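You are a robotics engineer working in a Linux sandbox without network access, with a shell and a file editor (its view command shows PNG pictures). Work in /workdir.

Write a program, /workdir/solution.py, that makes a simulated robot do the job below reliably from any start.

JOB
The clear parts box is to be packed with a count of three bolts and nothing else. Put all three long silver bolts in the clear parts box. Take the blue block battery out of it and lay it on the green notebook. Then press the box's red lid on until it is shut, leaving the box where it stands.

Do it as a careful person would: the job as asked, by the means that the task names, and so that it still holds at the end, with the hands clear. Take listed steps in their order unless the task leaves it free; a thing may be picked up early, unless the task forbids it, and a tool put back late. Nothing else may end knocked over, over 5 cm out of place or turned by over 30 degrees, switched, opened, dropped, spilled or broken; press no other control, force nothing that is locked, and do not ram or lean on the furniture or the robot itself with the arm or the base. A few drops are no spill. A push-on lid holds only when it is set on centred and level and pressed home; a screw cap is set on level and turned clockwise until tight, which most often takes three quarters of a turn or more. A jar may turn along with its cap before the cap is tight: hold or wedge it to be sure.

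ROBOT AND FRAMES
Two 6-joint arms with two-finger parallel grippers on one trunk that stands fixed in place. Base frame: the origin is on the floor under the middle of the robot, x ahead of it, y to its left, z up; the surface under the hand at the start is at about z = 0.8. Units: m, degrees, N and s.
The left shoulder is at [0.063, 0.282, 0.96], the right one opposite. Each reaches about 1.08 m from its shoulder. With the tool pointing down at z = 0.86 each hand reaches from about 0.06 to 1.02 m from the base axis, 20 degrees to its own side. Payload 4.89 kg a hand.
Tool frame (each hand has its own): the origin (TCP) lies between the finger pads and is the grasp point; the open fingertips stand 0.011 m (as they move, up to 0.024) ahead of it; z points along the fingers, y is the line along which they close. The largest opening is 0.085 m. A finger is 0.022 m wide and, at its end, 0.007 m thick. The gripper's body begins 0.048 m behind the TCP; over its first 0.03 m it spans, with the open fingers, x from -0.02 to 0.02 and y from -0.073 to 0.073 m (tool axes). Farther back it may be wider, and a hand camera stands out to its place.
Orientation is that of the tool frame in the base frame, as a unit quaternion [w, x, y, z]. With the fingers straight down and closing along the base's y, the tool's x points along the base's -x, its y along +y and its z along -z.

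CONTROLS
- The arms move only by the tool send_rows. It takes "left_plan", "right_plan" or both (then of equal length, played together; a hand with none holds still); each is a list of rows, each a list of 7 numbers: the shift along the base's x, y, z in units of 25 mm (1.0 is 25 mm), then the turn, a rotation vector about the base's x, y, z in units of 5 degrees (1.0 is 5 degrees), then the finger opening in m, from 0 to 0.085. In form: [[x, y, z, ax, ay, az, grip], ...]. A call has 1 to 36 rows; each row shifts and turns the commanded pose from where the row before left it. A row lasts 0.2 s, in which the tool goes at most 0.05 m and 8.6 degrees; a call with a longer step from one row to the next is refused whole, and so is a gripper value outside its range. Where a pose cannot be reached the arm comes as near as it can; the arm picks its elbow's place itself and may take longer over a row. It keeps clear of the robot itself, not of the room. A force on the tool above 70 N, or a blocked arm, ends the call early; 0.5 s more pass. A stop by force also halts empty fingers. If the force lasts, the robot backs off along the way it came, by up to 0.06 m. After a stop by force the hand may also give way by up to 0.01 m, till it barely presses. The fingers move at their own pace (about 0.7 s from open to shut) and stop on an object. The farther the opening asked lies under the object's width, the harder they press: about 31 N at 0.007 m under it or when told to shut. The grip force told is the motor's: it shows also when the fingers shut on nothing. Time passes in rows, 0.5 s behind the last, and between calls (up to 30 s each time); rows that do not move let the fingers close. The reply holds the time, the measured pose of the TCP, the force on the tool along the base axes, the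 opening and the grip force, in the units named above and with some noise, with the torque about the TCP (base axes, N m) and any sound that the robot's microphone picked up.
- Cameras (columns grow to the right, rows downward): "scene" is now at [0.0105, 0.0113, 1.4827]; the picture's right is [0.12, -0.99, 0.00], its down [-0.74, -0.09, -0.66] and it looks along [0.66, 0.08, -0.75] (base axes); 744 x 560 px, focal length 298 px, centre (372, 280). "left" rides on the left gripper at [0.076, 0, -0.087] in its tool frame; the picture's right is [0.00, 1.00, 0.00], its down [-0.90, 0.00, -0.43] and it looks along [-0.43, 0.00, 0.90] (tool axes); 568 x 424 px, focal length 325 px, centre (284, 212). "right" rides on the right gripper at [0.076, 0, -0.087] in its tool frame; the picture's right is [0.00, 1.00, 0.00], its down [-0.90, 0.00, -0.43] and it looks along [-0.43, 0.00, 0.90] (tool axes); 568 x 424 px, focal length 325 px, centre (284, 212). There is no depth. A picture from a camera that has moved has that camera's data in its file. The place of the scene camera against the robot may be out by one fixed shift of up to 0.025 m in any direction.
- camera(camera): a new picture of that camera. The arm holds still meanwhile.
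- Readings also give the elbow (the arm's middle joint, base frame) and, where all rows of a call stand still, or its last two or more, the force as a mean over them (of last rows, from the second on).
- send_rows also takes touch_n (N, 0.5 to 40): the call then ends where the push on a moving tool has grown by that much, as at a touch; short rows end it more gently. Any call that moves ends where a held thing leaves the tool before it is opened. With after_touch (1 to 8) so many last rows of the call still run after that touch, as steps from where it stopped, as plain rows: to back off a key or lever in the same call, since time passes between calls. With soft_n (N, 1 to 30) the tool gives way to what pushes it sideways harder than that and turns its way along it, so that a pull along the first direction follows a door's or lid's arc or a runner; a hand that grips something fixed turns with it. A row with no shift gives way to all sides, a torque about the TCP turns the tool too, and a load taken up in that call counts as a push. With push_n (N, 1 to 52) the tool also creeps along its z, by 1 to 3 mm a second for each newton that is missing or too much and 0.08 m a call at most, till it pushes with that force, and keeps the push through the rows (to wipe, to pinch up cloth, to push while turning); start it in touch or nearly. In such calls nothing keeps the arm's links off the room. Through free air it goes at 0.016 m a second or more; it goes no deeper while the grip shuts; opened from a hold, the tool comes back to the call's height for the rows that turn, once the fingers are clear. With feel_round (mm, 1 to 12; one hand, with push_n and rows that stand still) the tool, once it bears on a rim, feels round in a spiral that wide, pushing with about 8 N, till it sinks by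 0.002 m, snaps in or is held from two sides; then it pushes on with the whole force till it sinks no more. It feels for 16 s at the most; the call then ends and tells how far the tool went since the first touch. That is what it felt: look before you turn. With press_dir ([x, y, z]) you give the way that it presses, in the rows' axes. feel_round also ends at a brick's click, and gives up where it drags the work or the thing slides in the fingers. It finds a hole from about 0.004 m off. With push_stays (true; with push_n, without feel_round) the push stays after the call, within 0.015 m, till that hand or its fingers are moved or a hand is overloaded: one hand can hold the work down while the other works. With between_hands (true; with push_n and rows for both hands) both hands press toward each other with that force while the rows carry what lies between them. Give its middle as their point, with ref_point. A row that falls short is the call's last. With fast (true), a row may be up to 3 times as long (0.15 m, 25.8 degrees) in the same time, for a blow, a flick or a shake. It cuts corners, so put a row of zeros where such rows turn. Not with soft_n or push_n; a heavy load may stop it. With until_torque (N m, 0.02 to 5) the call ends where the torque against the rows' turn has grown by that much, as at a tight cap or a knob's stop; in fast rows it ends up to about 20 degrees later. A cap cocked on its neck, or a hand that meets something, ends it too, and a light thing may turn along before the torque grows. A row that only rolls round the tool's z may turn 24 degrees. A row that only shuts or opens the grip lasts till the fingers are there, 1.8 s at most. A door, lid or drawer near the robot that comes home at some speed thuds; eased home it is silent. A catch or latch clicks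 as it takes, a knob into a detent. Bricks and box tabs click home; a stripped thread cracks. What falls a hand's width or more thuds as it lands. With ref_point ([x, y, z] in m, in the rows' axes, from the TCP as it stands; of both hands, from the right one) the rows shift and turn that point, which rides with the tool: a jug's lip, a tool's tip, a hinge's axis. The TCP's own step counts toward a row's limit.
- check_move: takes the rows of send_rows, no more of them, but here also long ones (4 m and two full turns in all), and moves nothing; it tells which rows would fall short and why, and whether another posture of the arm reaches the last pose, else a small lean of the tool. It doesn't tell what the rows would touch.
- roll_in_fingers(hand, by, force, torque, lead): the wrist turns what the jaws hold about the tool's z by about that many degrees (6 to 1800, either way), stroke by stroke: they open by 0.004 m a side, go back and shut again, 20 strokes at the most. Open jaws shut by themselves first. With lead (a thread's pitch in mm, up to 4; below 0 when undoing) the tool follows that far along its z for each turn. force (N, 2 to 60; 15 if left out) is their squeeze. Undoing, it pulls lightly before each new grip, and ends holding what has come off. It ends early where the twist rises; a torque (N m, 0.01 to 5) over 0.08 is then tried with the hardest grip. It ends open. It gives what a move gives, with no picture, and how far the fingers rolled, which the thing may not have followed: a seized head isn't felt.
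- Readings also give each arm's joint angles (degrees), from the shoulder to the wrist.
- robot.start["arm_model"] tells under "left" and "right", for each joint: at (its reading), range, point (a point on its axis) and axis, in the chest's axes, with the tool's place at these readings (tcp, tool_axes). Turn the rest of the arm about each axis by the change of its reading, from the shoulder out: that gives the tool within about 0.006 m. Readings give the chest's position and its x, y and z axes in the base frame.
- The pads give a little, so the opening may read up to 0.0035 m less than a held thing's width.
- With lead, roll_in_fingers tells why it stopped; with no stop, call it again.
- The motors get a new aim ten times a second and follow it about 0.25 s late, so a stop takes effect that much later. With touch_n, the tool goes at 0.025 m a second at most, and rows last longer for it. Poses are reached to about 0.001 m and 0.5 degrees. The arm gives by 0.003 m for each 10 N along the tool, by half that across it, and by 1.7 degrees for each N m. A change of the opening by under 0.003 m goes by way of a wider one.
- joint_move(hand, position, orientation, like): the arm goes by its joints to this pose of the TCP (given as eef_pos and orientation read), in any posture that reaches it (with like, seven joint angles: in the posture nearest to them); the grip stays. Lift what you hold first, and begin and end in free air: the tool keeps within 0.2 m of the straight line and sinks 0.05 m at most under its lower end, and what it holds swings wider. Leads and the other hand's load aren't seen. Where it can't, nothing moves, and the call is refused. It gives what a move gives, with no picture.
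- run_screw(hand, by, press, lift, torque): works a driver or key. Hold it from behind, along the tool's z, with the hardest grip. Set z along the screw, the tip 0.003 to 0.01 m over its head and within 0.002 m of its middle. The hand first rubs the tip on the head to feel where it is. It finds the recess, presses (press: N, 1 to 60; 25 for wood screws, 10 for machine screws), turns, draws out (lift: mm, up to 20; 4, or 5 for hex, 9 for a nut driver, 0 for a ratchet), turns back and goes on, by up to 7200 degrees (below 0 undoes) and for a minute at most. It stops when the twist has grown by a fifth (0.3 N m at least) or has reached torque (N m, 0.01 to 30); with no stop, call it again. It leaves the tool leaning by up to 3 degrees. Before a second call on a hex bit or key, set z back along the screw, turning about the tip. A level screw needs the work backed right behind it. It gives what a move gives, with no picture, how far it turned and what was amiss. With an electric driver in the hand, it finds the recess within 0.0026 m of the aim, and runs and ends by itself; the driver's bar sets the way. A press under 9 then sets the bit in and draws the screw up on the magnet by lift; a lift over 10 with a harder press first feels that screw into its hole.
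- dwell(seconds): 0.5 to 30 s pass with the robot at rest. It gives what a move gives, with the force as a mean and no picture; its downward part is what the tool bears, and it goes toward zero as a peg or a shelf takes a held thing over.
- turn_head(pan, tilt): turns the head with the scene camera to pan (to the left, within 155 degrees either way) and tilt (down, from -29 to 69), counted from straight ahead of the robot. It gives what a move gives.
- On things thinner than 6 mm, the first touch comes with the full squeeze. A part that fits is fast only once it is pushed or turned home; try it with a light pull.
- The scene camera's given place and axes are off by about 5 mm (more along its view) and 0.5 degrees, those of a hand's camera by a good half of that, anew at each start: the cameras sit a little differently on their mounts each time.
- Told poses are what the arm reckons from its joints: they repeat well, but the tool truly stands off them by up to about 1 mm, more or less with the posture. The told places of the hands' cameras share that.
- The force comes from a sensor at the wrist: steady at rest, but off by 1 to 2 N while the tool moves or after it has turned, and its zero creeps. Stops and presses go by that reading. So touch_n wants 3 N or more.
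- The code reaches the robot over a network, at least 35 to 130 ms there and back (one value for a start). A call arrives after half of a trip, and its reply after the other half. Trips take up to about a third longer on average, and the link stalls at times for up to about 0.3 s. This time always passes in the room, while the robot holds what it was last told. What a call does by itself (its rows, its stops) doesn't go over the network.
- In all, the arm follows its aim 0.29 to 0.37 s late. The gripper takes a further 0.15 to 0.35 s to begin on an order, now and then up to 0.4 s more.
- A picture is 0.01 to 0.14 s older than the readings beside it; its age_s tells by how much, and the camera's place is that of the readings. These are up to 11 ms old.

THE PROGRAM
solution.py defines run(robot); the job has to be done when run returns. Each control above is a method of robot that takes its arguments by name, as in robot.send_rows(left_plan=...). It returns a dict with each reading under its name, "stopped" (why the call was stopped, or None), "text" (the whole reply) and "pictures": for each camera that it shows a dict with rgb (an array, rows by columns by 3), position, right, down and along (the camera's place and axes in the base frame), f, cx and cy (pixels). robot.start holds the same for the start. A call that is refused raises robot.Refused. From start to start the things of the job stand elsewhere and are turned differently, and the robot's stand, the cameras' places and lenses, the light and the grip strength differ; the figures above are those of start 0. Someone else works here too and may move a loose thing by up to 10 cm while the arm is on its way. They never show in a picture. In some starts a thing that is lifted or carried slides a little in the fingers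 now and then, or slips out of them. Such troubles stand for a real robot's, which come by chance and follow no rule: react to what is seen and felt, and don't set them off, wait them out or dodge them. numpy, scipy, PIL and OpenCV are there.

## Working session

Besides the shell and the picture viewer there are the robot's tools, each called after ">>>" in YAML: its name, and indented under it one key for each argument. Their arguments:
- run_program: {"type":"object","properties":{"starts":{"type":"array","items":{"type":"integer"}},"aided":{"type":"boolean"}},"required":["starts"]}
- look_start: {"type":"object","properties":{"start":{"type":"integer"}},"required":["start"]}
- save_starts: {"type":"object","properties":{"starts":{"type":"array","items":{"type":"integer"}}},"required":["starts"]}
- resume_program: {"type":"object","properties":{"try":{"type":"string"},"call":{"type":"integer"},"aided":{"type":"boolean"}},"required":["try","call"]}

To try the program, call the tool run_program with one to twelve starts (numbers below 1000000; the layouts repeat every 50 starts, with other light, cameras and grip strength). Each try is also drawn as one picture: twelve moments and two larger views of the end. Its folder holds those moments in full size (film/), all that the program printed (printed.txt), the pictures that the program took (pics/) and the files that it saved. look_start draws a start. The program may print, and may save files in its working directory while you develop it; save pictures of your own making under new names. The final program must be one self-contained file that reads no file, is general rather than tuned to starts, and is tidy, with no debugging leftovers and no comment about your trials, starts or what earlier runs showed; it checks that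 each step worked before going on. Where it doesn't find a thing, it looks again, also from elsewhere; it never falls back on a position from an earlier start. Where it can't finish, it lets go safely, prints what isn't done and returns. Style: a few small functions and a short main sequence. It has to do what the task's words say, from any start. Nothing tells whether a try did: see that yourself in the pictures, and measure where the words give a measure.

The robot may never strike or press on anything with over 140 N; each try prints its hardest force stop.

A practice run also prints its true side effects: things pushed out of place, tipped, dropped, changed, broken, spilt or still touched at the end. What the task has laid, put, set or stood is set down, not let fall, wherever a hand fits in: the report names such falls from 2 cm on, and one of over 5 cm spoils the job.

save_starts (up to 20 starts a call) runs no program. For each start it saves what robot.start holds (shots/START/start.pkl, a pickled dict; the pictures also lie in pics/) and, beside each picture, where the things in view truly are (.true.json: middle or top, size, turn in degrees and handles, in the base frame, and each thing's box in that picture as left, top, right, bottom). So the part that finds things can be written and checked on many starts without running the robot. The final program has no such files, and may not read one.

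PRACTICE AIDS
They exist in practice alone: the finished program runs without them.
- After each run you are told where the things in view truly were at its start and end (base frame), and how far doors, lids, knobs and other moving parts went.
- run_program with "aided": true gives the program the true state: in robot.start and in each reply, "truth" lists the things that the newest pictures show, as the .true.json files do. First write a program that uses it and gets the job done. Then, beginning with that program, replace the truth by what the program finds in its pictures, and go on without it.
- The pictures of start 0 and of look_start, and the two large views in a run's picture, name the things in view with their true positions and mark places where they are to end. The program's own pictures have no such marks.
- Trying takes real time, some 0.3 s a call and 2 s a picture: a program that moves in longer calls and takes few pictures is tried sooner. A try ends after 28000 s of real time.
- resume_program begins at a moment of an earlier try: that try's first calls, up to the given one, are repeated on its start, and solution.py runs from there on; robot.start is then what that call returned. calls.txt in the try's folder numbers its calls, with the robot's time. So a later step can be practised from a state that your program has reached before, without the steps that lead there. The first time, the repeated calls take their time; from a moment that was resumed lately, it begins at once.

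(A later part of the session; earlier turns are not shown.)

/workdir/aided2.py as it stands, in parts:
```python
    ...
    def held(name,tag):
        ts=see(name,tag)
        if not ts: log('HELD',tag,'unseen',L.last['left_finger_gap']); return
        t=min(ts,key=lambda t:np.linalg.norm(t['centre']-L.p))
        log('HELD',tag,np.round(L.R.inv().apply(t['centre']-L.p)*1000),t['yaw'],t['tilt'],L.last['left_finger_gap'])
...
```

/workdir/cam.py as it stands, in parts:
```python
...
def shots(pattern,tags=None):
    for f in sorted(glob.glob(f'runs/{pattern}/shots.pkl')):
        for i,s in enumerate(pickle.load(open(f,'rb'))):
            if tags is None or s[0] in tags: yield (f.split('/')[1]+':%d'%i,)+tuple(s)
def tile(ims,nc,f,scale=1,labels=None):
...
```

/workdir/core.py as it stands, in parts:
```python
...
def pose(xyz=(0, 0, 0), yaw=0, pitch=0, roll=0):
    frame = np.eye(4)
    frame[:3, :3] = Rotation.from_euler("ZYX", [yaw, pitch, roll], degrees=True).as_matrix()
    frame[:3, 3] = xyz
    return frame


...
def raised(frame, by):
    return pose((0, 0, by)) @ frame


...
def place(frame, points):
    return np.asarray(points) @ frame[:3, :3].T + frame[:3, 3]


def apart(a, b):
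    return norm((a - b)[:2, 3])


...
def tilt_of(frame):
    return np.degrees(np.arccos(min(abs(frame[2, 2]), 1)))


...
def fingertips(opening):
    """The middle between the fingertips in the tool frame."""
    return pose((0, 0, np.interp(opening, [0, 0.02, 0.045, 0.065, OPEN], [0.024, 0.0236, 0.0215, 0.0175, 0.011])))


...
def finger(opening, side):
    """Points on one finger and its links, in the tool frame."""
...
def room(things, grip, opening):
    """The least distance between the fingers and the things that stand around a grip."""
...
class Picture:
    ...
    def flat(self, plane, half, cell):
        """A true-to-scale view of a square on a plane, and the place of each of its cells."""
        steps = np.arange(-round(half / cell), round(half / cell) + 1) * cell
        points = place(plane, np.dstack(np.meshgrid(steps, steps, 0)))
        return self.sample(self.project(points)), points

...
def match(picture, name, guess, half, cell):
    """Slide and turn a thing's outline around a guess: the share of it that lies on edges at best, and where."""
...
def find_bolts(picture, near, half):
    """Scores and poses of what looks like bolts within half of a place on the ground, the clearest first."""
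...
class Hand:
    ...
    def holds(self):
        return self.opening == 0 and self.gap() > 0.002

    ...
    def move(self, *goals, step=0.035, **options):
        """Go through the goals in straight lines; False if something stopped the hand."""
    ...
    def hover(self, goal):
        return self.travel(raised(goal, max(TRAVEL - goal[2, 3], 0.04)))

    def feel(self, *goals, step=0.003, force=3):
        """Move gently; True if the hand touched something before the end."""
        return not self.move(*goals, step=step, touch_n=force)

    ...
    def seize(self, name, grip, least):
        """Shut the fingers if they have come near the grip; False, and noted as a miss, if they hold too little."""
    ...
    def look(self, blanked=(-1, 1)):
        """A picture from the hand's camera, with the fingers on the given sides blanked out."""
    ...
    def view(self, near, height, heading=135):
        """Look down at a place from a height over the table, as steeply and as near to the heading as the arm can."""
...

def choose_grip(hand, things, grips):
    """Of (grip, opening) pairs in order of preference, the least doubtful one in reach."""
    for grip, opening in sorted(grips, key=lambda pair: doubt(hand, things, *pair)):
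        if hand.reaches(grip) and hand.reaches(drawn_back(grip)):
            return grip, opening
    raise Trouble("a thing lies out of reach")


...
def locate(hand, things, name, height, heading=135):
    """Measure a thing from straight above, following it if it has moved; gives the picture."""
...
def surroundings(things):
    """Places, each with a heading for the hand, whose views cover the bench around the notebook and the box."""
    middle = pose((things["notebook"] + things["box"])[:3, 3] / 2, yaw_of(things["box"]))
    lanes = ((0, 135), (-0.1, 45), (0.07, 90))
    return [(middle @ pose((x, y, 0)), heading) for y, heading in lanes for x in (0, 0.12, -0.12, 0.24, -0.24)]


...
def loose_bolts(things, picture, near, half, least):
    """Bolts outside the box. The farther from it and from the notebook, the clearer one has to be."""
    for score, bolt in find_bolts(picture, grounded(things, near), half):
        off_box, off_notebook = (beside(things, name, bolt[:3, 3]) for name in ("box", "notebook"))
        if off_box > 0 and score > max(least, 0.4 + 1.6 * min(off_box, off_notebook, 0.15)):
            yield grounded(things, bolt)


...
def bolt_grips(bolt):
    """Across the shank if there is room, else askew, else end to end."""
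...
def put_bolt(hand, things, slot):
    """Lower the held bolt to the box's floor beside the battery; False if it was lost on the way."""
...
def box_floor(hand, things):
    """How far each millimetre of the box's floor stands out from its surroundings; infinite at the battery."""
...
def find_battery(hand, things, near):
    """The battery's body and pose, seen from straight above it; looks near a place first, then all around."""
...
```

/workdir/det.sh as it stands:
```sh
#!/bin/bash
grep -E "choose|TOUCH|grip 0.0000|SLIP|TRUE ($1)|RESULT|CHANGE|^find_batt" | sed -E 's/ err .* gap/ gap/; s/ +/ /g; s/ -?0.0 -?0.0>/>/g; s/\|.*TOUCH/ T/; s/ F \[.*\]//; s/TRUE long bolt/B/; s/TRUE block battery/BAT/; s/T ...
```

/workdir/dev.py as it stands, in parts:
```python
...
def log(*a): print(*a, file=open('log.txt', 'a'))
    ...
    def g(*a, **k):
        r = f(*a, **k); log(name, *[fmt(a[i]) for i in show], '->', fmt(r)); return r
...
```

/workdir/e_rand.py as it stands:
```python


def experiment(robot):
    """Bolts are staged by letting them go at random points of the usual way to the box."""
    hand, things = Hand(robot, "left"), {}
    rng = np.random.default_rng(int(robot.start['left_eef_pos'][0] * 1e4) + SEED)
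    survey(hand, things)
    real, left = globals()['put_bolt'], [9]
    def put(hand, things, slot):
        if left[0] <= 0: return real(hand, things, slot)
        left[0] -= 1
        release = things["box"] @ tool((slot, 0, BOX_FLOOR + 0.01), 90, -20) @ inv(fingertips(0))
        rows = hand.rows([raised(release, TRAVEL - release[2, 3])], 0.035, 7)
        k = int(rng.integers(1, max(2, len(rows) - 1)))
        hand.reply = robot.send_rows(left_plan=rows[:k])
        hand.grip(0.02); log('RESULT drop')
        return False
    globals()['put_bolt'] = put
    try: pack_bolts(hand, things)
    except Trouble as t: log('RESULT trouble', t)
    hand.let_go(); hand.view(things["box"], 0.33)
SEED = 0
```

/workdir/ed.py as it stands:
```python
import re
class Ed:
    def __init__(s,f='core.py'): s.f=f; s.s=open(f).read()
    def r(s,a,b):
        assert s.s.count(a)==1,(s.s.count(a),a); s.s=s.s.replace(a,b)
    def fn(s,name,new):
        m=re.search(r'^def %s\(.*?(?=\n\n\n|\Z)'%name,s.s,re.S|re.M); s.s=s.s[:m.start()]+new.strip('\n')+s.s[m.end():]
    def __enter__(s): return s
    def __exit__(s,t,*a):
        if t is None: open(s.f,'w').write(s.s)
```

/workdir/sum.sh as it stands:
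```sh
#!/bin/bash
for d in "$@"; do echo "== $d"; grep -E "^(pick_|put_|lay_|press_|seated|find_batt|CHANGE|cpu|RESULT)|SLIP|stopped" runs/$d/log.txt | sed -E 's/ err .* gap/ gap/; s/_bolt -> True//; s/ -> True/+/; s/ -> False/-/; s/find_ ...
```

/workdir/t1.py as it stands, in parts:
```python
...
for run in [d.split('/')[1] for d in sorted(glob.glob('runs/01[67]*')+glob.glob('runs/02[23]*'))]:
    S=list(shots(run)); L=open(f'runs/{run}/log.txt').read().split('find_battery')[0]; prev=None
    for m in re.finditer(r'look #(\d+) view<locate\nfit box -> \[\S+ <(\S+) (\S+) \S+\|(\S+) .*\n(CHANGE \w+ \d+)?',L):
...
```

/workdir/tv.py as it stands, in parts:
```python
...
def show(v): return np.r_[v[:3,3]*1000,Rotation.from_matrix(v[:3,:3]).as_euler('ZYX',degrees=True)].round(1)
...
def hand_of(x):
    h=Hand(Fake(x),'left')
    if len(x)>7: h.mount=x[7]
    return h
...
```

>>> run_program:
  starts: [62,64,65,51,53,56]
  aided: true

```text
start 62: the program crashed; ended at 503 s after 363 calls; force stops 0; side effects: tub bolt is still touched; picture: runs/041_start62/film.png
truly, at the start (base frame, m): long bolt middle [0.749, -0.08, 0.817], turned -141.0 degrees; clear parts box middle [0.94, 0.12, 0.83], turned -135.0 degrees; long bolt middle [0.826, -0.016, 0.817], turned -141.0 degrees; long bolt middle [0.698, -0.018, 0.817], turned -141.0 degrees; block battery middle [0.916, 0.095, 0.828], turned -135.0 degrees; notebook middle [0.763, -0.016, 0.806], turned -50.0 degrees; hand brush middle [0.533, -0.169, 0.818], turned -132.0 degrees; lid middle [0.654, -0.216, 0.818], turned -135.0 degrees; pliers middle [0.709, -0.327, 0.808], turned -143.0 degrees
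truly, at the end (base frame, m): long bolt middle [0.847, 0.065, 0.889], turned -153.0 degrees; clear parts box middle [0.948, 0.113, 0.83], turned -124.0 degrees; long bolt middle [0.946, 0.074, 0.806], turned -120.0 degrees; long bolt middle [0.909, 0.098, 0.807], turned -112.0 degrees; block battery middle [0.927, 0.086, 0.828], turned -124.0 degrees; notebook middle [0.754, -0.023, 0.806], turned -50.0 degrees; hex key middle [1.05, 0.018, 0.802], turned -125.0 degrees; spare servo middle [0.997, -0.085, 0.821], turned -150.0 degrees; cross screwdriver middle [0.859, -0.18, 0.815], turned -131.0 degrees; spare servo middle [1.075, -0.085, 0.821], turned -110.0 degrees; burnt out servo middle [1.05, -0.166, 0.82], turned -127.0 degrees; lid middle [0.654, -0.216, 0.818], turned -135.0 degrees; controller board middle [1.227, -0.001, 0.807], turned -133.0 degrees; breadboard middle [1.21, -0.067, 0.804], turned -129.0 degrees; pliers middle [0.709, -0.327, 0.808], turned -143.0 degrees; hand brush middle [0.533, -0.169, 0.818], turned -132.0 degrees
truly, parts that move: fan rotor turns from 0 (shut) to 360 (open) degrees: 0 at the start, 0 to 0 on the way, 0 at the end; top tool cabinet drawer slides from 0 (shut) to 315 (open) mm: 0 at the start, 0 to 0 on the way, 0 at the end
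The bolt slipped out of the fingers.
The bolt slipped out of the fingers.
The bolt slipped out of the fingers.
The bolt slipped out of the fingers.
The fingers missed the bolt.
The fingers missed the bolt.
The fingers missed the bolt.
The fingers missed the bolt.
The bolt slipped out of the fingers.
The bolt slipped out of the fingers.
The bolt slipped out of the fingers.
The bolt slipped out of the fingers.
The fingers missed the bolt.
The fingers missed the bolt.
The fingers missed the bolt.
Traceback (most recent call last):
  File "solution.py", line 802, in run
    try: globals().get('experiment', _run)(Spy(robot))
         ~~~~~~~~~~~~~~~~~~~~~~~~~~~~~~~~~^^^^^^^^^^^^
  File "solution.py", line 823, in experiment
    try: pack_bolts(hand, things)
         ~~~~~~~~~~^^^^^^^^^^^^^^
  File "solution.py", line 562, in pack_bolts
    delivered = put_bolt(hand, things, 0.018 - 0.004 * put)
  File "solution.py", line 819, in put
    hand.reply = robot.send_rows(left_plan=rows[:k])
                 ~~~~~~~~~~~~~~~^^^^^^^^^^^^^^^^^^^^
Refused: the rows must be a list of 1 to 36 entries

start 64: the program ran to its end; ended at 448 s after 400 calls; force stops 0; side effects: none; picture: runs/041_start64/film.png
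truly, at the start (base frame, m): clear parts box middle [0.905, 0.156, 0.83], turned -135.0 degrees; long bolt middle [0.685, 0.075, 0.817], turned -45.0 degrees; long bolt middle [0.698, -0.052, 0.817], turned -45.0 degrees; block battery middle [0.88, 0.131, 0.828], turned -135.0 degrees; notebook middle [0.69, 0.013, 0.806], turned 45.0 degrees; lid middle [0.619, -0.18, 0.818], turned -135.0 degrees; hand brush middle [0.498, -0.133, 0.818], turned -132.0 degrees; pliers middle [0.673, -0.291, 0.808], turned -143.0 degrees; cross screwdriver middle [0.824, -0.145, 0.815], turned -131.0 degrees; insulating tape middle [0.679, -0.467, 0.809], turned -135.0 degrees
truly, at the end (base frame, m): long bolt middle [0.832, 0.088, 0.803], turned -166.0 degrees; clear parts box middle [0.91, 0.159, 0.83], turned -135.0 degrees; long bolt middle [0.946, 0.191, 0.807], turned -166.0 degrees; long bolt middle [0.813, 0.092, 0.803], turned -178.0 degrees; block battery middle [0.886, 0.134, 0.828], turned -135.0 degrees; notebook middle [0.69, 0.013, 0.806], turned 45.0 degrees; hex key middle [1.015, 0.053, 0.802], turned -125.0 degrees; spare servo middle [0.962, -0.049, 0.821], turned -150.0 degrees; spare servo middle [1.039, -0.049, 0.821], turned -110.0 degrees; square usb plug middle [1.157, 0.08, 0.809], turned -133.0 degrees; cross screwdriver middle [0.824, -0.145, 0.815], turned -131.0 degrees; burnt out servo middle [1.015, -0.131, 0.82], turned -127.0 degrees; controller board middle [1.191, 0.034, 0.807], turned -133.0 degrees; breadboard middle [1.175, -0.031, 0.804], turned -129.0 degrees; insulating tape middle [0.679, -0.467, 0.809], turned -135.0 degrees
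truly, parts that move: top tool cabinet drawer slides from 0 (shut) to 315 (open) mm: 0 at the start, 0 to 0 on the way, 0 at the end; upper arm link turns from 15 (shut) to 165 (open) degrees: 42.8 at the start, 42.8 to 42.8 on the way, 42.8 at the end; board socket slides from 0 (shut) to 0 (open) mm: -0 at the start, -0 to -0 on the way, -0 at the end
The bolt slipped out of the fingers.
The bolt slipped out of the fingers.
The bolt slipped out of the fingers.
The bolt slipped out of the fingers.
The bolt slipped out of the fingers.
The bolt slipped out of the fingers.
The fingers missed the bolt.
The bolt slipped out of the fingers.
The fingers missed the bolt.
The fingers missed the bolt.
The bolt slipped out of the fingers.

start 65: the program ran to its end; ended at 300 s after 314 calls; force stops 0; side effects: none; picture: runs/041_start65/film.png
truly, at the start (base frame, m): long bolt middle [0.815, 0.082, 0.817], turned -36.0 degrees; clear parts box middle [0.94, 0.191, 0.83], turned -135.0 degrees; long bolt middle [0.734, 0.141, 0.817], turned -36.0 degrees; long bolt middle [0.768, 0.017, 0.817], turned -36.0 degrees; block battery middle [0.916, 0.166, 0.828], turned -135.0 degrees; notebook middle [0.75, 0.08, 0.806], turned 54.0 degrees; hand brush middle [0.533, -0.098, 0.818], turned -132.0 degrees; lid middle [0.654, -0.145, 0.818], turned -135.0 degrees; pliers middle [0.709, -0.256, 0.808], turned -143.0 degrees
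truly, at the end (base frame, m): long bolt middle [0.905, 0.155, 0.807], turned 134.0 degrees; clear parts box middle [0.94, 0.191, 0.83], turned -135.0 degrees; long bolt middle [0.946, 0.185, 0.807], turned -159.0 degrees; long bolt middle [0.901, 0.148, 0.806], turned 134.0 degrees; block battery middle [0.916, 0.166, 0.828], turned -136.0 degrees; notebook middle [0.75, 0.08, 0.806], turned 54.0 degrees; hex key middle [1.05, 0.089, 0.802], turned -125.0 degrees; spare servo middle [0.997, -0.014, 0.821], turned -150.0 degrees; spare servo middle [1.075, -0.014, 0.821], turned -110.0 degrees; square usb plug middle [1.192, 0.116, 0.809], turned -133.0 degrees; cross screwdriver middle [0.859, -0.109, 0.815], turned -131.0 degrees; burnt out servo middle [1.05, -0.095, 0.82], turned -127.0 degrees; controller board middle [1.227, 0.07, 0.807], turned -133.0 degrees; breadboard middle [1.21, 0.004, 0.804], turned -129.0 degrees
truly, parts that move: fan rotor turns from 0 (shut) to 360 (open) degrees: 0 at the start, 0 to 0 on the way, 0 at the end; top tool cabinet drawer slides from 0 (shut) to 315 (open) mm: 0 at the start, 0 to 0 on the way, 0 at the end
The bolt slipped out of the fingers.
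The fingers missed the bolt.
The bolt slipped out of the fingers.
The bolt slipped out of the fingers.
The bolt slipped out of the fingers.
The bolt slipped out of the fingers.
The bolt slipped out of the fingers.
The bolt slipped out of the fingers.

start 51: the program ran to its end; ended at 549 s after 419 calls; force stops 0; side effects: none; picture: runs/041_start51/film.png
truly, at the start (base frame, m): long bolt middle [0.725, 0.105, 0.817], turned 40.0 degrees; clear parts box middle [0.905, 0.156, 0.83], turned -135.0 degrees; long bolt middle [0.648, 0.042, 0.817], turned 40.0 degrees; long bolt middle [0.776, 0.044, 0.817], turned 40.0 degrees; block battery middle [0.88, 0.131, 0.828], turned -135.0 degrees; notebook middle [0.711, 0.042, 0.806], turned 130.0 degrees; lid middle [0.619, -0.18, 0.818], turned -135.0 degrees; hand brush middle [0.498, -0.133, 0.818], turned -132.0 degrees; pliers middle [0.673, -0.291, 0.808], turned -143.0 degrees
truly, at the end (base frame, m): long bolt middle [0.911, 0.172, 0.807], turned 131.0 degrees; clear parts box middle [0.905, 0.156, 0.83], turned -135.0 degrees; long bolt middle [0.902, 0.121, 0.806], turned 35.0 degrees; long bolt middle [0.863, 0.116, 0.807], turned -47.0 degrees; block battery middle [0.88, 0.132, 0.828], turned -134.0 degrees; notebook middle [0.703, 0.034, 0.806], turned 129.0 degrees; hex key middle [1.015, 0.053, 0.802], turned -125.0 degrees; spare servo middle [0.962, -0.049, 0.821], turned -150.0 degrees; spare servo middle [1.039, -0.049, 0.821], turned -110.0 degrees; square usb plug middle [1.157, 0.08, 0.809], turned -133.0 degrees; cross screwdriver middle [0.824, -0.145, 0.815], turned -131.0 degrees; burnt out servo middle [1.015, -0.131, 0.82], turned -127.0 degrees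; controller board middle [1.191, 0.034, 0.807], turned -133.0 degrees; breadboard middle [1.175, -0.031, 0.804], turned -129.0 degrees; insulating tape middle [0.679, -0.467, 0.809], turned -135.0 degrees
truly, parts that move: fan rotor turns from 0 (shut) to 360 (open) degrees: 0 at the start, 0 to 0 on the way, 0 at the end; top tool cabinet drawer slides from 0 (shut) to 315 (open) mm: 0 at the start, 0 to 0 on the way, 0 at the end; upper arm link turns from 15 (shut) to 165 (open) degrees: 42.8 at the start, 42.8 to 42.8 on the way, 42.8 at the end; board socket slides from 0 (shut) to 0 (open) mm: -0 at the start, -0 to -0 on the way, -0 at the end
The bolt slipped out of the fingers.
The bolt slipped out of the fingers.
The bolt slipped out of the fingers.
The bolt slipped out of the fingers.
The bolt slipped out of the fingers.
The bolt slipped out of the fingers.
The bolt slipped out of the fingers.
The bolt slipped out of the fingers.
The bolt slipped out of the fingers.
The fingers missed the bolt.
The fingers missed the bolt.
The fingers missed the bolt.
The fingers missed the bolt.

start 53: the program ran to its end; ended at 540 s after 822 calls; force stops 0; side effects: none; picture: runs/041_start53/film.png
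truly, at the start (base frame, m): long bolt middle [0.712, 0.001, 0.817], turned 136.0 degrees; clear parts box middle [0.976, 0.156, 0.83], turned -135.0 degrees; long bolt middle [0.784, -0.069, 0.817], turned 136.0 degrees; long bolt middle [0.768, 0.058, 0.817], turned 136.0 degrees; block battery middle [0.951, 0.131, 0.828], turned -135.0 degrees; notebook middle [0.777, -0.006, 0.806], turned -134.0 degrees; hand brush middle [0.568, -0.133, 0.818], turned -132.0 degrees; lid middle [0.689, -0.18, 0.818], turned -135.0 degrees; pliers middle [0.744, -0.291, 0.808], turned -143.0 degrees; insulating tape middle [0.75, -0.467, 0.809], turned -135.0 degrees
truly, at the end (base frame, m): long bolt middle [0.99, 0.169, 0.806], turned 137.0 degrees; clear parts box middle [0.976, 0.156, 0.83], turned -135.0 degrees; long bolt middle [1.008, 0.175, 0.806], turned -34.0 degrees; long bolt middle [0.981, 0.142, 0.807], turned 52.0 degrees; block battery middle [0.951, 0.131, 0.828], turned -135.0 degrees; notebook middle [0.776, -0.008, 0.806], turned -135.0 degrees; hex key middle [1.085, 0.053, 0.802], turned -125.0 degrees; spare servo middle [1.032, -0.049, 0.821], turned -150.0 degrees; spare servo middle [1.11, -0.049, 0.821], turned -110.0 degrees; cross screwdriver middle [0.894, -0.145, 0.815], turned -131.0 degrees; burnt out servo middle [1.085, -0.131, 0.82], turned -127.0 degrees; controller board middle [1.262, 0.034, 0.807], turned -133.0 degrees; breadboard middle [1.246, -0.031, 0.804], turned -129.0 degrees
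truly, parts that move: fan rotor turns from 0 (shut) to 360 (open) degrees: 0 at the start, 0 to 0 on the way, 0 at the end; top tool cabinet drawer slides from 0 (shut) to 315 (open) mm: 0 at the start, 0 to 0 on the way, 0 at the end; upper arm link turns from 15 (shut) to 165 (open) degrees: 42.8 at the start, 42.8 to 42.8 on the way, 42.8 at the end
The bolt slipped out of the fingers.
The bolt slipped out of the fingers.
The bolt slipped out of the fingers.
The bolt slipped out of the fingers.
The fingers missed the bolt.
The bolt slipped out of the fingers.
The bolt slipped out of the fingers.
The fingers missed the bolt.
The bolt slipped out of the fingers.
The bolt slipped out of the fingers.
The bolt slipped out of the fingers.

start 56: the program ran to its end; ended at 234 s after 212 calls; force stops 0; side effects: none; picture: runs/041_start56/film.png
truly, at the start (base frame, m): clear parts box middle [0.905, 0.156, 0.83], turned -135.0 degrees; long bolt middle [0.701, 0.089, 0.817], turned -25.0 degrees; long bolt middle [0.758, -0.025, 0.817], turned -25.0 degrees; block battery middle [0.88, 0.131, 0.828], turned -135.0 degrees; notebook middle [0.728, 0.033, 0.806], turned 65.0 degrees; lid middle [0.619, -0.18, 0.818], turned -135.0 degrees; hand brush middle [0.498, -0.133, 0.818], turned -132.0 degrees; pliers middle [0.674, -0.291, 0.808], turned -143.0 degrees; cross screwdriver middle [0.824, -0.145, 0.815], turned -131.0 degrees
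truly, at the end (base frame, m): long bolt middle [0.919, 0.169, 0.807], turned 49.0 degrees; clear parts box middle [0.905, 0.156, 0.83], turned -135.0 degrees; long bolt middle [0.915, 0.2, 0.806], turned -146.0 degrees; long bolt middle [0.898, 0.137, 0.807], turned 115.0 degrees; block battery middle [0.88, 0.131, 0.828], turned -135.0 degrees; notebook middle [0.728, 0.032, 0.806], turned 65.0 degrees; hex key middle [1.015, 0.053, 0.802], turned -125.0 degrees; spare servo middle [0.962, -0.049, 0.821], turned -150.0 degrees; spare servo middle [1.039, -0.049, 0.821], turned -110.0 degrees; square usb plug middle [1.157, 0.081, 0.809], turned -133.0 degrees; cross screwdriver middle [0.824, -0.145, 0.815], turned -131.0 degrees; burnt out servo middle [1.015, -0.131, 0.82], turned -127.0 degrees; controller board middle [1.191, 0.035, 0.807], turned -133.0 degrees; breadboard middle [1.175, -0.031, 0.804], turned -129.0 degrees; insulating tape middle [0.679, -0.467, 0.809], turned -135.0 degrees
truly, parts that move: fan rotor turns from 0 (shut) to 360 (open) degrees: 0 at the start, 0 to 0 on the way, 0 at the end; top tool cabinet drawer slides from 0 (shut) to 315 (open) mm: 0 at the start, 0 to 0 on the way, 0 at the end; upper arm link turns from 15 (shut) to 165 (open) degrees: 42.8 at the start, 42.8 to 42.8 on the way, 42.8 at the end
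The fingers missed the bolt.
The bolt slipped out of the fingers.
The bolt slipped out of the fingers.
The bolt slipped out of the fingers.
The bolt slipped out of the fingers.
```

```bash
cd /workdir && sed -i 's/; cat runs\/$d\/printed.txt | tail -3//' sum.sh; ./sum.sh 041_start{62,64,65,51,53,56} | sed 's/pick;RESULT drop;/d/g'
```

```text
== 041_start62
dF125;dF107;dF0;dF280;pick_bolt-;F13;pick_bolt-;F38;pick_bolt-;F11;pick_bolt-;F381;pick;F10;dF0;dF0;pick_bolt-;F3;dF34;pick_bolt-;F34;pick_bolt-;F18;pick_bolt-;F5;pick;cpu 28 shots 60;
== 041_start64
pick_bolt-;F0;dF0;pick_bolt-;F0;dF0;dF8;dF124;pick_bolt-;F0;dF5;pick_bolt-;F33;pick_bolt-;F20;dF342;RESULT trouble only 2 of the 3 bolts are known to be in the box;cpu 39 shots 72;
== 041_start65
dF0;pick_bolt-;F0;dF0;dF0;dF0;dF81;dF179;dF56;cpu 33 shots 55;
== 041_start51
dF79;dF0;dF1;dF0;pick;F0;dF0;dF3;dF0;dF4;dF215;pick_bolt-;F11;pick_bolt-;F7;pick_bolt-;F14;pick_bolt-;F13;pick;put;T382;cpu 36 shots 71;
== 041_start53
dF4;dF44;dF0;dF0;pick_bolt-;F0;dF0;pick_bolt-;F0;dF0;pick_bolt-;F0;dF298;dF282;dF0;pick;F4;pick;put;T206;cpu 40 shots 73;
== 041_start56
pick_bolt-;F0;dF0;dF194;dF171;dF339;cpu 23 shots 39;
```

```bash
cd /workdir && cat > miss.py <<'E'
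from tv import *
import re
def P(s): return [float(x) for x in re.findall(r'-?\d+\.\d+',s)]
def toolpose(v):
    f=np.eye(4); f[:3,3]=np.array(v[:3])/1000
    f[:3,:3]=(Rotation.from_rotvec([v[4],v[5],0],degrees=True)*Rotation.from_euler('z',v[3],degrees=True)).as_matrix()*[-1,1,-1]; return f
ims=[];lab=[]
for run in sys.argv[1:]:
    X=list(shots(run)); th={}; g=None
    for l in open(f'runs/{run}/log.txt'):
        m=re.match(r'fit (box|notebook|lid)',l)
        if m: v=P(l[l.index('<'):]); th[m[1]]=pose(np.array(v[:3])/1000,v[3])
        if l.startswith('  look #'): k=int(l.split('#')[1].split()[0])
        if l.startswith('choose_grip') and len(P(l))>6: v=P(l); g=toolpose(v); op=v[6]; gap=None; z=None
        if ' feel ' in l: z=toolpose(P(l[l.index('<'):]))
        if l.startswith('  grip 0.0000'): gap=l.split()[3]
        if l.startswith('pick_bolt') and room(th,g,op)<0.012:
            p=hand_of(X[k]).look(); c=pose((*(g@fingertips(op))[:2,3],0.803),45)
            v,_=p.flat(c,0.04,0.0005); v=np.uint8(np.nan_to_num(v)).copy()
            for s in (-1,1):
                q=place(inv(c)@z,finger(op,s))[::21]; cv2.polylines(v,[cv2.convexHull(np.int32(q[:,:2]/0.0005+80))],True,(0,255,0) if 'True' in l else (255,0,0))
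            ims.append(v); lab.append('%s r%.0f dz%.0f t%.0f %s'%(X[k][0][9:],room(th,g,op)*1000,(z-g)[2,3]*1000,tilt_of(g),gap and round(float(gap)*1000)))
tile(ims,7,'o.png',labels=lab)
E
python miss.py 041_start{62,64,65,51,53}
```

```text
(no output)
```

View /workdir/o.png

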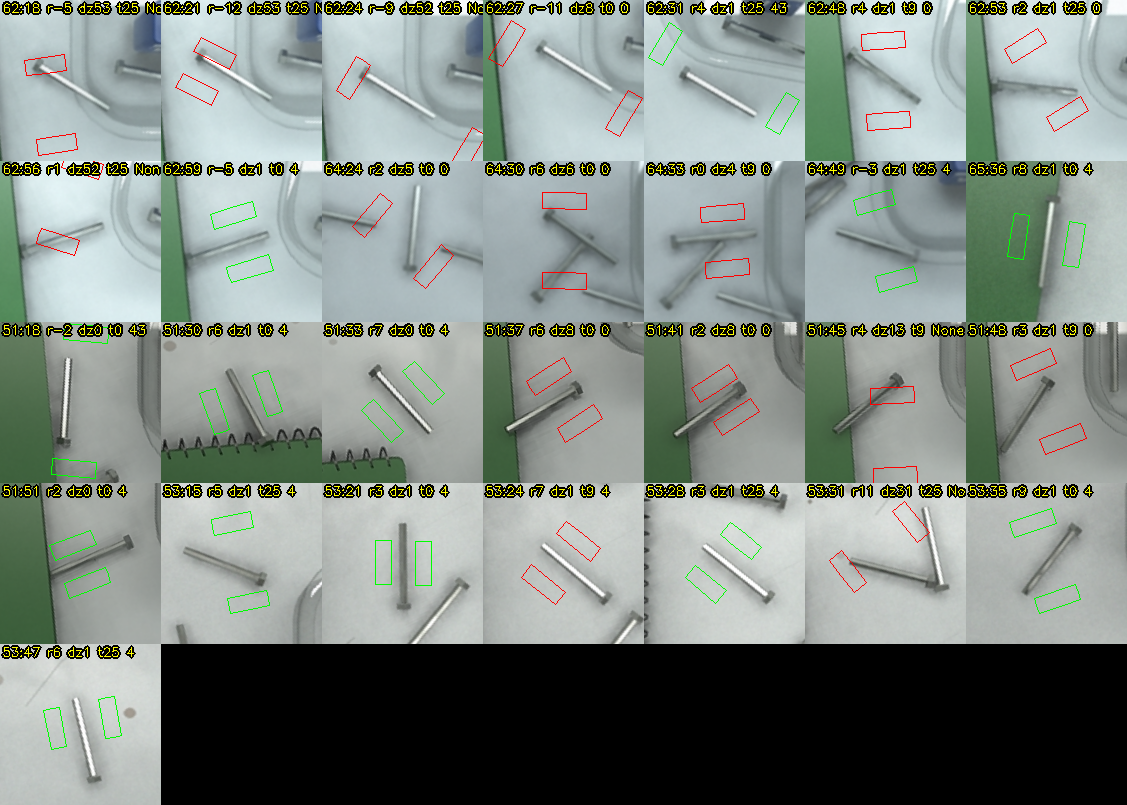

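```bash
cd /workdir && cat > t.py <<'E'
from tv import *
X=list(shots('041_start64'))
for x in X[-17:-6]:
    p=hand_of(x).look(); r=find_bolts(p,pose((0.822,0.09,0.8)),0.04)
    print(x[0],[(round(float(s),2),*show(b)[[0,1,3]].tolist()) for s,b in r[:3]])
E
python t.py
```

```text
041_start64:55 [(0.41, 808.0, 91.9, 164.0), (0.25, 832.8, 102.2, 128.0), (0.21, 833.0, 89.8, 4.0)]
041_start64:56 [(0.48, 817.0, 89.7, 4.0)]
041_start64:57 [(-0.12, 835.0, 93.4, 168.0)]
041_start64:58 []
041_start64:59 [(0.54, 829.0, 90.0, 0.0)]
041_start64:60 [(0.38, 835.0, 90.9, 4.0), (0.36, 805.5, 90.6, 164.0)]
041_start64:61 [(-0.22, 829.5, 105.0, 136.0)]
041_start64:62 [(0.69, 833.6, 88.4, 12.0), (0.28, 813.9, 90.4, 4.0)]
041_start64:63 []
041_start64:64 [(-0.2, 808.5, 91.6, 156.0)]
041_start64:65 [(0.32, 806.7, 93.9, 4.0), (0.1, 833.0, 90.8, 4.0)]
```

```bash
cd /workdir && cat > p.py <<'E'
from ed import Ed
with Ed() as e:
    e.fn('next_bolt','''
def confirm_bolt(hand, things, sighted):
    """The same bolt as measured from straight above, or None."""
    for heading in (110, 20):
        for bolt in loose_bolts(things, hand.view(sighted, 0.22, heading), sighted, 0.016, 0.4):
            if abs(bolt[:3, 0] @ sighted[:3, 0]) > 0.95:
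                return bolt
    return None


def next_bolt(hand, things):
    """A bolt outside the box, looked for on the notebook first and then all around; None if there is none."""
    def views():
        yield locate(hand, things, "notebook", 0.34, 110), things["notebook"]
        yield from ((hand.view(near, 0.27, heading), near) for near, heading in surroundings(things))

    def misses(bolt):
        return sum(apart(bolt, miss) < 0.016 for miss in hand.misses)

    for picture, near in views():
        for sighted in sorted(loose_bolts(things, picture, near, 0.16, 0.5), key=misses):
            bolt = confirm_bolt(hand, things, sighted) if misses(sighted) < 8 else None
            if bolt is not None:
                return bolt
    return None
''')
    e.fn('pick_bolt','''
def way_in(things, grip, opening):
    """The way to a grip: where the fingers have no room to come down on it, they come in from the side."""
    def clearance(entry):
        return min(room(things, raised(entry, height), opening) for height in (0, 0.05))

    if clearance(grip) > 0.012:
        return [grip]
    asides = [pose(away * pose(yaw=yaw)[:3, 0]) @ grip for away, yaw in product((0.018, 0.03), range(0, 360, 30))]
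    aside = max(asides, key=lambda entry: clearance(raised(entry, 0.011)) - 0.5 * apart(entry, grip))
    return [raised(aside, 0.008), 1.1 * grip - 0.1 * aside, grip]


def pick_bolt(hand, things, bolt):
    """Feel for the ground beside the bolt, pinch it and lift it; True if it is held."""
    grip, hand.opening = choose_grip(hand, things, bolt_grips(bolt))
    way = [raised(point, 0.008) for point in way_in(things, grip, hand.opening)]
    hand.hover(way[0])
    if not hand.feel(*way, step=0.005, force=6):
        hand.feel(raised(grip, -0.016), step=0.002)
    return hand.seize("bolt", grip, 0.002) and hand.move(way[0]) and hand.hover(way[0]) and hand.holds()
''')
E
python p.py; sed -i 's/k = int(rng.integers(1, max(2, len(rows) - 1)))/k = int(rng.integers(1, min(36, max(2, len(rows) * 0.85))))/; s/^SEED = 0/SEED = 1/; s/\[9\]/[7]/' e_rand.py; echo 'def print(*a, **k):
    if "file" in k: __import__("builtins").print(*a, **k)' >> e_rand.py; cat core.py dev.py e_rand.py > solution.py
```

```text
(no output)
```

>>> run_program:
  starts: [112,114,110,101,103,117]
  aided: true

```text
start 112: the program ran to its end; ended at 369 s after 303 calls; force stops 0; side effects: none; picture: runs/042_start112/film.png
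truly, at the start (base frame, m): long bolt middle [0.749, -0.08, 0.817], turned -141.0 degrees; clear parts box middle [0.94, 0.12, 0.83], turned -135.0 degrees; long bolt middle [0.698, -0.018, 0.817], turned -141.0 degrees; block battery middle [0.916, 0.095, 0.828], turned -135.0 degrees; notebook middle [0.763, -0.016, 0.806], turned -50.0 degrees; hand brush middle [0.533, -0.169, 0.818], turned -132.0 degrees; lid middle [0.654, -0.216, 0.818], turned -135.0 degrees; pliers middle [0.709, -0.327, 0.808], turned -143.0 degrees
truly, at the end (base frame, m): long bolt middle [0.959, 0.146, 0.807], turned -45.0 degrees; clear parts box middle [0.956, 0.128, 0.83], turned -134.0 degrees; long bolt middle [0.956, 0.134, 0.806], turned -63.0 degrees; long bolt middle [0.963, 0.136, 0.809], turned -52.0 degrees; block battery middle [0.931, 0.103, 0.828], turned -134.0 degrees; notebook middle [0.758, -0.019, 0.806], turned -51.0 degrees; hex key middle [1.05, 0.018, 0.802], turned -125.0 degrees; spare servo middle [0.997, -0.085, 0.821], turned -150.0 degrees; spare servo middle [1.075, -0.085, 0.821], turned -110.0 degrees; cross screwdriver middle [0.859, -0.18, 0.815], turned -131.0 degrees; burnt out servo middle [1.05, -0.166, 0.82], turned -127.0 degrees; controller board middle [1.227, -0.001, 0.807], turned -133.0 degrees; breadboard middle [1.21, -0.067, 0.804], turned -129.0 degrees
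truly, parts that move: fan rotor turns from 0 (shut) to 360 (open) degrees: 0 at the start, 0 to 0 on the way, 0 at the end; top tool cabinet drawer slides from 0 (shut) to 315 (open) mm: 0 at the start, 0 to 0 on the way, 0 at the end; upper arm link turns from 15 (shut) to 165 (open) degrees: 42.8 at the start, 42.8 to 42.8 on the way, 42.8 at the end

start 114: the program ran to its end; ended at 282 s after 251 calls; force stops 0; side effects: none; picture: runs/042_start114/film.png
truly, at the start (base frame, m): long bolt middle [0.755, 0.004, 0.817], turned -45.0 degrees; clear parts box middle [0.905, 0.156, 0.83], turned -135.0 degrees; long bolt middle [0.685, 0.075, 0.817], turned -45.0 degrees; long bolt middle [0.698, -0.052, 0.817], turned -45.0 degrees; block battery middle [0.88, 0.131, 0.828], turned -135.0 degrees; notebook middle [0.69, 0.013, 0.806], turned 45.0 degrees; hand brush middle [0.498, -0.133, 0.818], turned -132.0 degrees; lid middle [0.619, -0.18, 0.818], turned -135.0 degrees
truly, at the end (base frame, m): long bolt middle [0.922, 0.192, 0.806], turned 63.0 degrees; clear parts box middle [0.905, 0.155, 0.83], turned -135.0 degrees; long bolt middle [0.868, 0.116, 0.806], turned 119.0 degrees; long bolt middle [0.917, 0.161, 0.806], turned -13.0 degrees; block battery middle [0.881, 0.131, 0.828], turned -135.0 degrees; notebook middle [0.69, 0.013, 0.806], turned 45.0 degrees; hex key middle [1.015, 0.053, 0.802], turned -125.0 degrees; spare servo middle [0.962, -0.049, 0.821], turned -150.0 degrees; spare servo middle [1.039, -0.049, 0.821], turned -110.0 degrees; square usb plug middle [1.157, 0.08, 0.809], turned -133.0 degrees; cross screwdriver middle [0.824, -0.145, 0.815], turned -131.0 degrees; burnt out servo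 middle [1.015, -0.131, 0.82], turned -127.0 degrees; controller board middle [1.191, 0.034, 0.807], turned -133.0 degrees; breadboard middle [1.175, -0.031, 0.804], turned -129.0 degrees; insulating tape middle [0.679, -0.467, 0.809], turned -135.0 degrees
truly, parts that move: fan rotor turns from 0 (shut) to 360 (open) degrees: 0 at the start, 0 to 0 on the way, 0 at the end; top tool cabinet drawer slides from 0 (shut) to 315 (open) mm: 0 at the start, 0 to 0 on the way, 0 at the end; board socket slides from 0 (shut) to 0 (open) mm: -0 at the start, -0 to -0 on the way, -0 at the end

start 110: the program ran to its end; ended at 286 s after 281 calls; force stops 0; side effects: none; picture: runs/042_start110/film.png
truly, at the start (base frame, m): long bolt middle [0.725, -0.031, 0.817], turned -138.0 degrees; clear parts box middle [0.905, 0.156, 0.83], turned -135.0 degrees; long bolt middle [0.671, 0.028, 0.817], turned -138.0 degrees; block battery middle [0.88, 0.131, 0.828], turned -135.0 degrees; notebook middle [0.736, 0.033, 0.806], turned -48.0 degrees; hand brush middle [0.498, -0.133, 0.818], turned -132.0 degrees; lid middle [0.619, -0.18, 0.818], turned -135.0 degrees; pliers middle [0.673, -0.291, 0.808], turned -143.0 degrees; insulating tape middle [0.679, -0.467, 0.809], turned -135.0 degrees; cross screwdriver middle [0.824, -0.145, 0.815], turned -131.0 degrees
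truly, at the end (base frame, m): long bolt middle [0.862, 0.133, 0.81], turned -74.0 degrees; clear parts box middle [0.905, 0.156, 0.83], turned -135.0 degrees; long bolt middle [0.86, 0.116, 0.807], turned -59.0 degrees; long bolt middle [0.86, 0.144, 0.81], turned -123.0 degrees; block battery middle [0.881, 0.131, 0.828], turned -136.0 degrees; notebook middle [0.737, 0.033, 0.806], turned -48.0 degrees; hex key middle [1.015, 0.053, 0.802], turned -125.0 degrees; spare servo middle [0.962, -0.049, 0.821], turned -150.0 degrees; spare servo middle [1.039, -0.049, 0.821], turned -110.0 degrees; cross screwdriver middle [0.824, -0.145, 0.815], turned -131.0 degrees; burnt out servo middle [1.015, -0.131, 0.82], turned -127.0 degrees; controller board middle [1.191, 0.034, 0.807], turned -133.0 degrees; breadboard middle [1.175, -0.031, 0.804], turned -129.0 degrees; insulating tape middle [0.679, -0.467, 0.809], turned -135.0 degrees
truly, parts that move: fan rotor turns from 0 (shut) to 360 (open) degrees: 0 at the start, 0 to 0 on the way, 0 at the end; top tool cabinet drawer slides from 0 (shut) to 315 (open) mm: 0 at the start, 0 to 0 on the way, 0 at the end; upper arm link turns from 15 (shut) to 165 (open) degrees: 42.8 at the start, 42.8 to 42.8 on the way, 42.8 at the end; forearm link turns from 0 (shut) to 180 (open) degrees: 39 at the start, 39 to 39 on the way, 39 at the end

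start 101: the program ran to its end; ended at 204 s after 189 calls; force stops 0; side effects: none; picture: runs/042_start101/film.png
truly, at the start (base frame, m): long bolt middle [0.725, 0.105, 0.817], turned 40.0 degrees; clear parts box middle [0.905, 0.156, 0.83], turned -135.0 degrees; long bolt middle [0.648, 0.042, 0.817], turned 40.0 degrees; long bolt middle [0.776, 0.044, 0.817], turned 40.0 degrees; block battery middle [0.88, 0.131, 0.828], turned -135.0 degrees; notebook middle [0.711, 0.042, 0.806], turned 130.0 degrees; hand brush middle [0.498, -0.133, 0.818], turned -132.0 degrees; lid middle [0.619, -0.18, 0.818], turned -135.0 degrees; pliers middle [0.673, -0.291, 0.808], turned -143.0 degrees
truly, at the end (base frame, m): long bolt middle [0.86, 0.123, 0.807], turned -65.0 degrees; clear parts box middle [0.905, 0.156, 0.83], turned -135.0 degrees; long bolt middle [0.862, 0.129, 0.807], turned -57.0 degrees; long bolt middle [0.925, 0.158, 0.807], turned -113.0 degrees; block battery middle [0.881, 0.131, 0.828], turned -134.0 degrees; notebook middle [0.711, 0.041, 0.806], turned 130.0 degrees; hex key middle [1.015, 0.053, 0.802], turned -125.0 degrees; spare servo middle [0.962, -0.049, 0.821], turned -150.0 degrees; spare servo middle [1.039, -0.049, 0.821], turned -110.0 degrees; cross screwdriver middle [0.824, -0.145, 0.815], turned -131.0 degrees; burnt out servo middle [1.015, -0.131, 0.82], turned -127.0 degrees; controller board middle [1.191, 0.034, 0.807], turned -133.0 degrees; breadboard middle [1.175, -0.031, 0.804], turned -129.0 degrees; insulating tape middle [0.679, -0.467, 0.809], turned -135.0 degrees
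truly, parts that move: fan rotor turns from 0 (shut) to 360 (open) degrees: 0 at the start, 0 to 0 on the way, 0 at the end; top tool cabinet drawer slides from 0 (shut) to 315 (open) mm: 0 at the start, 0 to 0 on the way, 0 at the end; upper arm link turns from 15 (shut) to 165 (open) degrees: 42.8 at the start, 42.8 to 42.8 on the way, 42.8 at the end

start 103: the program ran to its end; ended at 658 s after 745 calls; force stops 0; side effects: notebook was pushed out of place; picture: runs/042_start103/film.png
truly, at the start (base frame, m): long bolt middle [0.712, 0.001, 0.817], turned 136.0 degrees; clear parts box middle [0.976, 0.156, 0.83], turned -135.0 degrees; long bolt middle [0.784, -0.069, 0.817], turned 136.0 degrees; long bolt middle [0.768, 0.058, 0.817], turned 136.0 degrees; block battery middle [0.951, 0.131, 0.828], turned -135.0 degrees; notebook middle [0.777, -0.006, 0.806], turned -134.0 degrees; hand brush middle [0.568, -0.133, 0.818], turned -132.0 degrees; lid middle [0.689, -0.18, 0.818], turned -135.0 degrees; pliers middle [0.744, -0.291, 0.808], turned -143.0 degrees
truly, at the end (base frame, m): long bolt middle [0.896, 0.096, 0.803], turned 131.0 degrees; clear parts box middle [0.976, 0.156, 0.83], turned -135.0 degrees; long bolt middle [0.949, 0.112, 0.807], turned -172.0 degrees; long bolt middle [0.895, 0.089, 0.803], turned 135.0 degrees; block battery middle [0.951, 0.131, 0.828], turned -135.0 degrees; notebook middle [0.836, 0.035, 0.806], turned -130.0 degrees; hex key middle [1.085, 0.053, 0.802], turned -125.0 degrees; spare servo middle [1.032, -0.049, 0.821], turned -150.0 degrees; spare servo middle [1.11, -0.049, 0.821], turned -110.0 degrees; cross screwdriver middle [0.895, -0.145, 0.815], turned -131.0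 degrees; burnt out servo middle [1.085, -0.131, 0.82], turned -127.0 degrees; controller board middle [1.262, 0.035, 0.807], turned -133.0 degrees; breadboard middle [1.246, -0.031, 0.804], turned -129.0 degrees
truly, parts that move: fan rotor turns from 0 (shut) to 360 (open) degrees: 0 at the start, 0 to 0 on the way, 0 at the end; top tool cabinet drawer slides from 0 (shut) to 315 (open) mm: 0 at the start, 0 to 0 on the way, 0 at the end

start 117: the program ran to its end; ended at 305 s after 272 calls; force stops 0; side effects: none; picture: runs/042_start117/film.png
truly, at the start (base frame, m): long bolt middle [0.765, 0.11, 0.817], turned -32.0 degrees; clear parts box middle [0.905, 0.226, 0.83], turned -135.0 degrees; long bolt middle [0.68, 0.163, 0.817], turned -32.0 degrees; long bolt middle [0.722, 0.042, 0.817], turned -32.0 degrees; block battery middle [0.88, 0.202, 0.828], turned -135.0 degrees; notebook middle [0.7, 0.103, 0.806], turned 58.0 degrees; hand brush middle [0.498, -0.063, 0.818], turned -132.0 degrees; lid middle [0.619, -0.11, 0.818], turned -135.0 degrees; pliers middle [0.673, -0.221, 0.808], turned -143.0 degrees
truly, at the end (base frame, m): long bolt middle [0.872, 0.177, 0.807], turned -17.0 degrees; clear parts box middle [0.905, 0.226, 0.83], turned -135.0 degrees; long bolt middle [0.867, 0.193, 0.806], turned 132.0 degrees; long bolt middle [0.884, 0.189, 0.809], turned -132.0 degrees; block battery middle [0.881, 0.202, 0.828], turned -135.0 degrees; notebook middle [0.691, 0.091, 0.806], turned 53.0 degrees; hex key middle [1.015, 0.124, 0.802], turned -125.0 degrees; spare servo middle [0.962, 0.021, 0.821], turned -150.0 degrees; spare servo middle [1.039, 0.021, 0.821], turned -110.0 degrees; cross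 screwdriver middle [0.824, -0.074, 0.815], turned -131.0 degrees; burnt out servo middle [1.015, -0.06, 0.82], turned -127.0 degrees; controller board middle [1.191, 0.105, 0.807], turned -133.0 degrees; breadboard middle [1.175, 0.039, 0.804], turned -129.0 degrees
truly, parts that move: fan rotor turns from 0 (shut) to 360 (open) degrees: 0 at the start, 0 to 0 on the way, 0 at the end; top tool cabinet drawer slides from 0 (shut) to 315 (open) mm: 0 at the start, 0 to 0 on the way, 0 at the end; upper arm link turns from 15 (shut) to 165 (open) degrees: 42.8 at the start, 42.8 to 42.8 on the way, 42.8 at the end; board socket slides from 0 (shut) to 0 (open) mm: -0 at the start, -0 to -0 on the way, -0 at the end
```

```bash
cd /workdir && ./sum.sh 042_start{112,114,110,101,103,117} | sed 's/pick;RESULT drop;/d/g'; python miss.py 042_start{112,114,110,101,103,117}
```

```text
== 042_start112
dF0;dF213;dF0;dF0;dF47;pick;F0;dF0;dF0;pick;put;T255;pick;F6;pick;put;T183;pick;put;T174;cpu 22 shots 48;
== 042_start114
dF0;dF23;dF0;dF1;dF291;dF66;dF365;cpu 28 shots 43;
== 042_start110
dF68;dF0;pick_bolt-;F0;dF0;dF0;dF83;dF86;cpu 27 shots 45;
== 042_start101
dF280;dF2;dF61;dF55;cpu 24 shots 34;
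== 042_start103
pick_bolt-;F0;dF0;pick_bolt-;F0;dF0;pick_bolt-;F0;dF0;dF0;pick_bolt-;F0;pick_bolt-;F0;pick_bolt-;F0;pick_bolt-;F0;pick_bolt-;F0;pick_bolt-;F0;pick_bolt-;F0;dF0;pick;F0;dF0;dF73;pick_bolt-;F7;pick_bolt-;F0;pick_bolt-;F0;pick_bolt-;F0;pick_bolt-;F0;pick_bolt-;F0;RESULT trouble only 1 of the 3 bolts are known to be in the box;cpu 42 shots 88;
== 042_start117
dF0;dF34;pick;F0;dF0;dF0;dF23;dF206;dF19;RESULT trouble only 1 of the 3 bolts are known to be in the box;cpu 28 shots 47;
```

View /workdir/o.png

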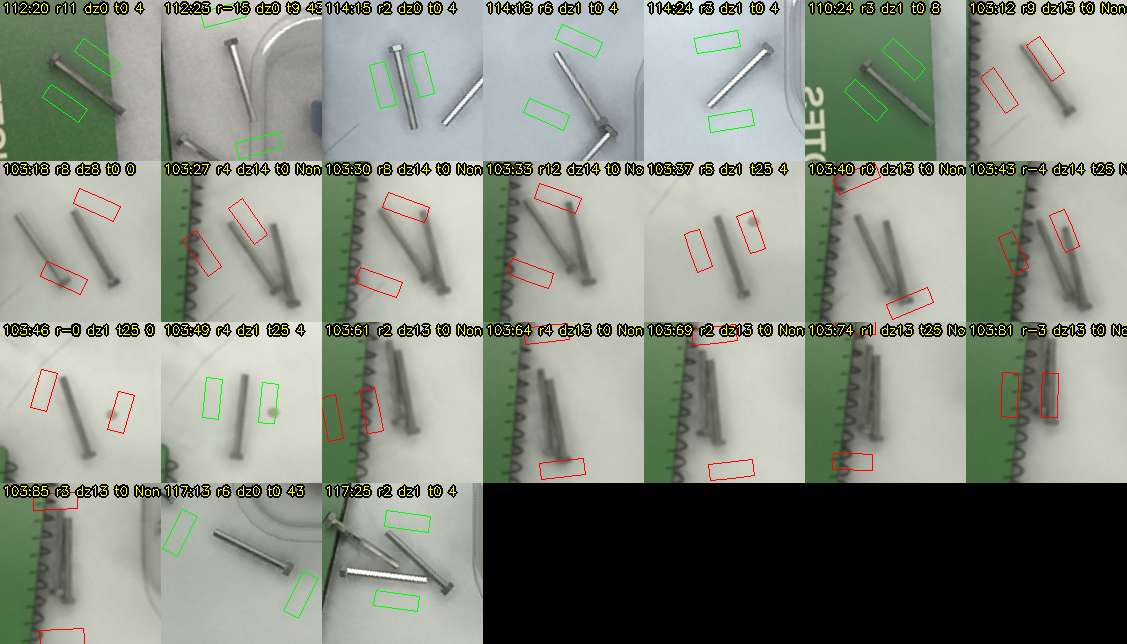

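```bash
cd /workdir && cat > p.py <<'E'
from ed import Ed
with Ed() as e:
    e.r('''    aside = max(asides, key=lambda entry: clearance(raised(entry, 0.011)) - 0.5 * apart(entry, grip))
    return [raised(aside, 0.008), 1.1''','''    aside = max(asides, key=lambda entry: min(clearance(entry), 0.015) - 0.3 * apart(entry, grip))
    return [aside, 1.1''')
    e.r('''def locate(hand, things, name, height, heading=135):
    """Measure a thing from straight above, following it if it has moved; gives the picture."""
    for _ in range(5):
        picture = hand.view(things[name], height, heading)''','''def locate(hand, things, name, height, heading=135, along=0):
    """Measure a thing from above a point on its long axis, following it if it has moved; gives the picture."""
    for _ in range(5):
        picture = hand.view(things[name] @ pose((along, 0, 0)), height, heading)''')
    e.r('def box_floor(hand, things):','def box_floor(hand, things, battery_at):')
    e.r('picture = locate(hand, things, "box", 0.24)','picture = locate(hand, things, "box", 0.24, along=battery_at)')
    e.r('''    floor, put, fell_in = box_floor(hand, things), 0, 0
''','''    _, battery = find_battery(hand, things, things["box"])
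    battery_at = (inv(things["box"]) @ battery)[0, 3]
    floor, put, fell_in = box_floor(hand, things, battery_at), 0, 0
''')
    e.r('put_bolt(hand, things, 0.018 - 0.004 * put)','put_bolt(hand, things, battery_at - np.copysign(0.053 - 0.004 * put, battery_at))')
    e.r('floor, box_floor(hand, things)\n','floor, box_floor(hand, things, battery_at)\n')
    e.r('new_area > 45','new_area > 20')
E
python p.py; cat core.py dev.py e_rand.py > solution.py
```

```text
(no output)
```

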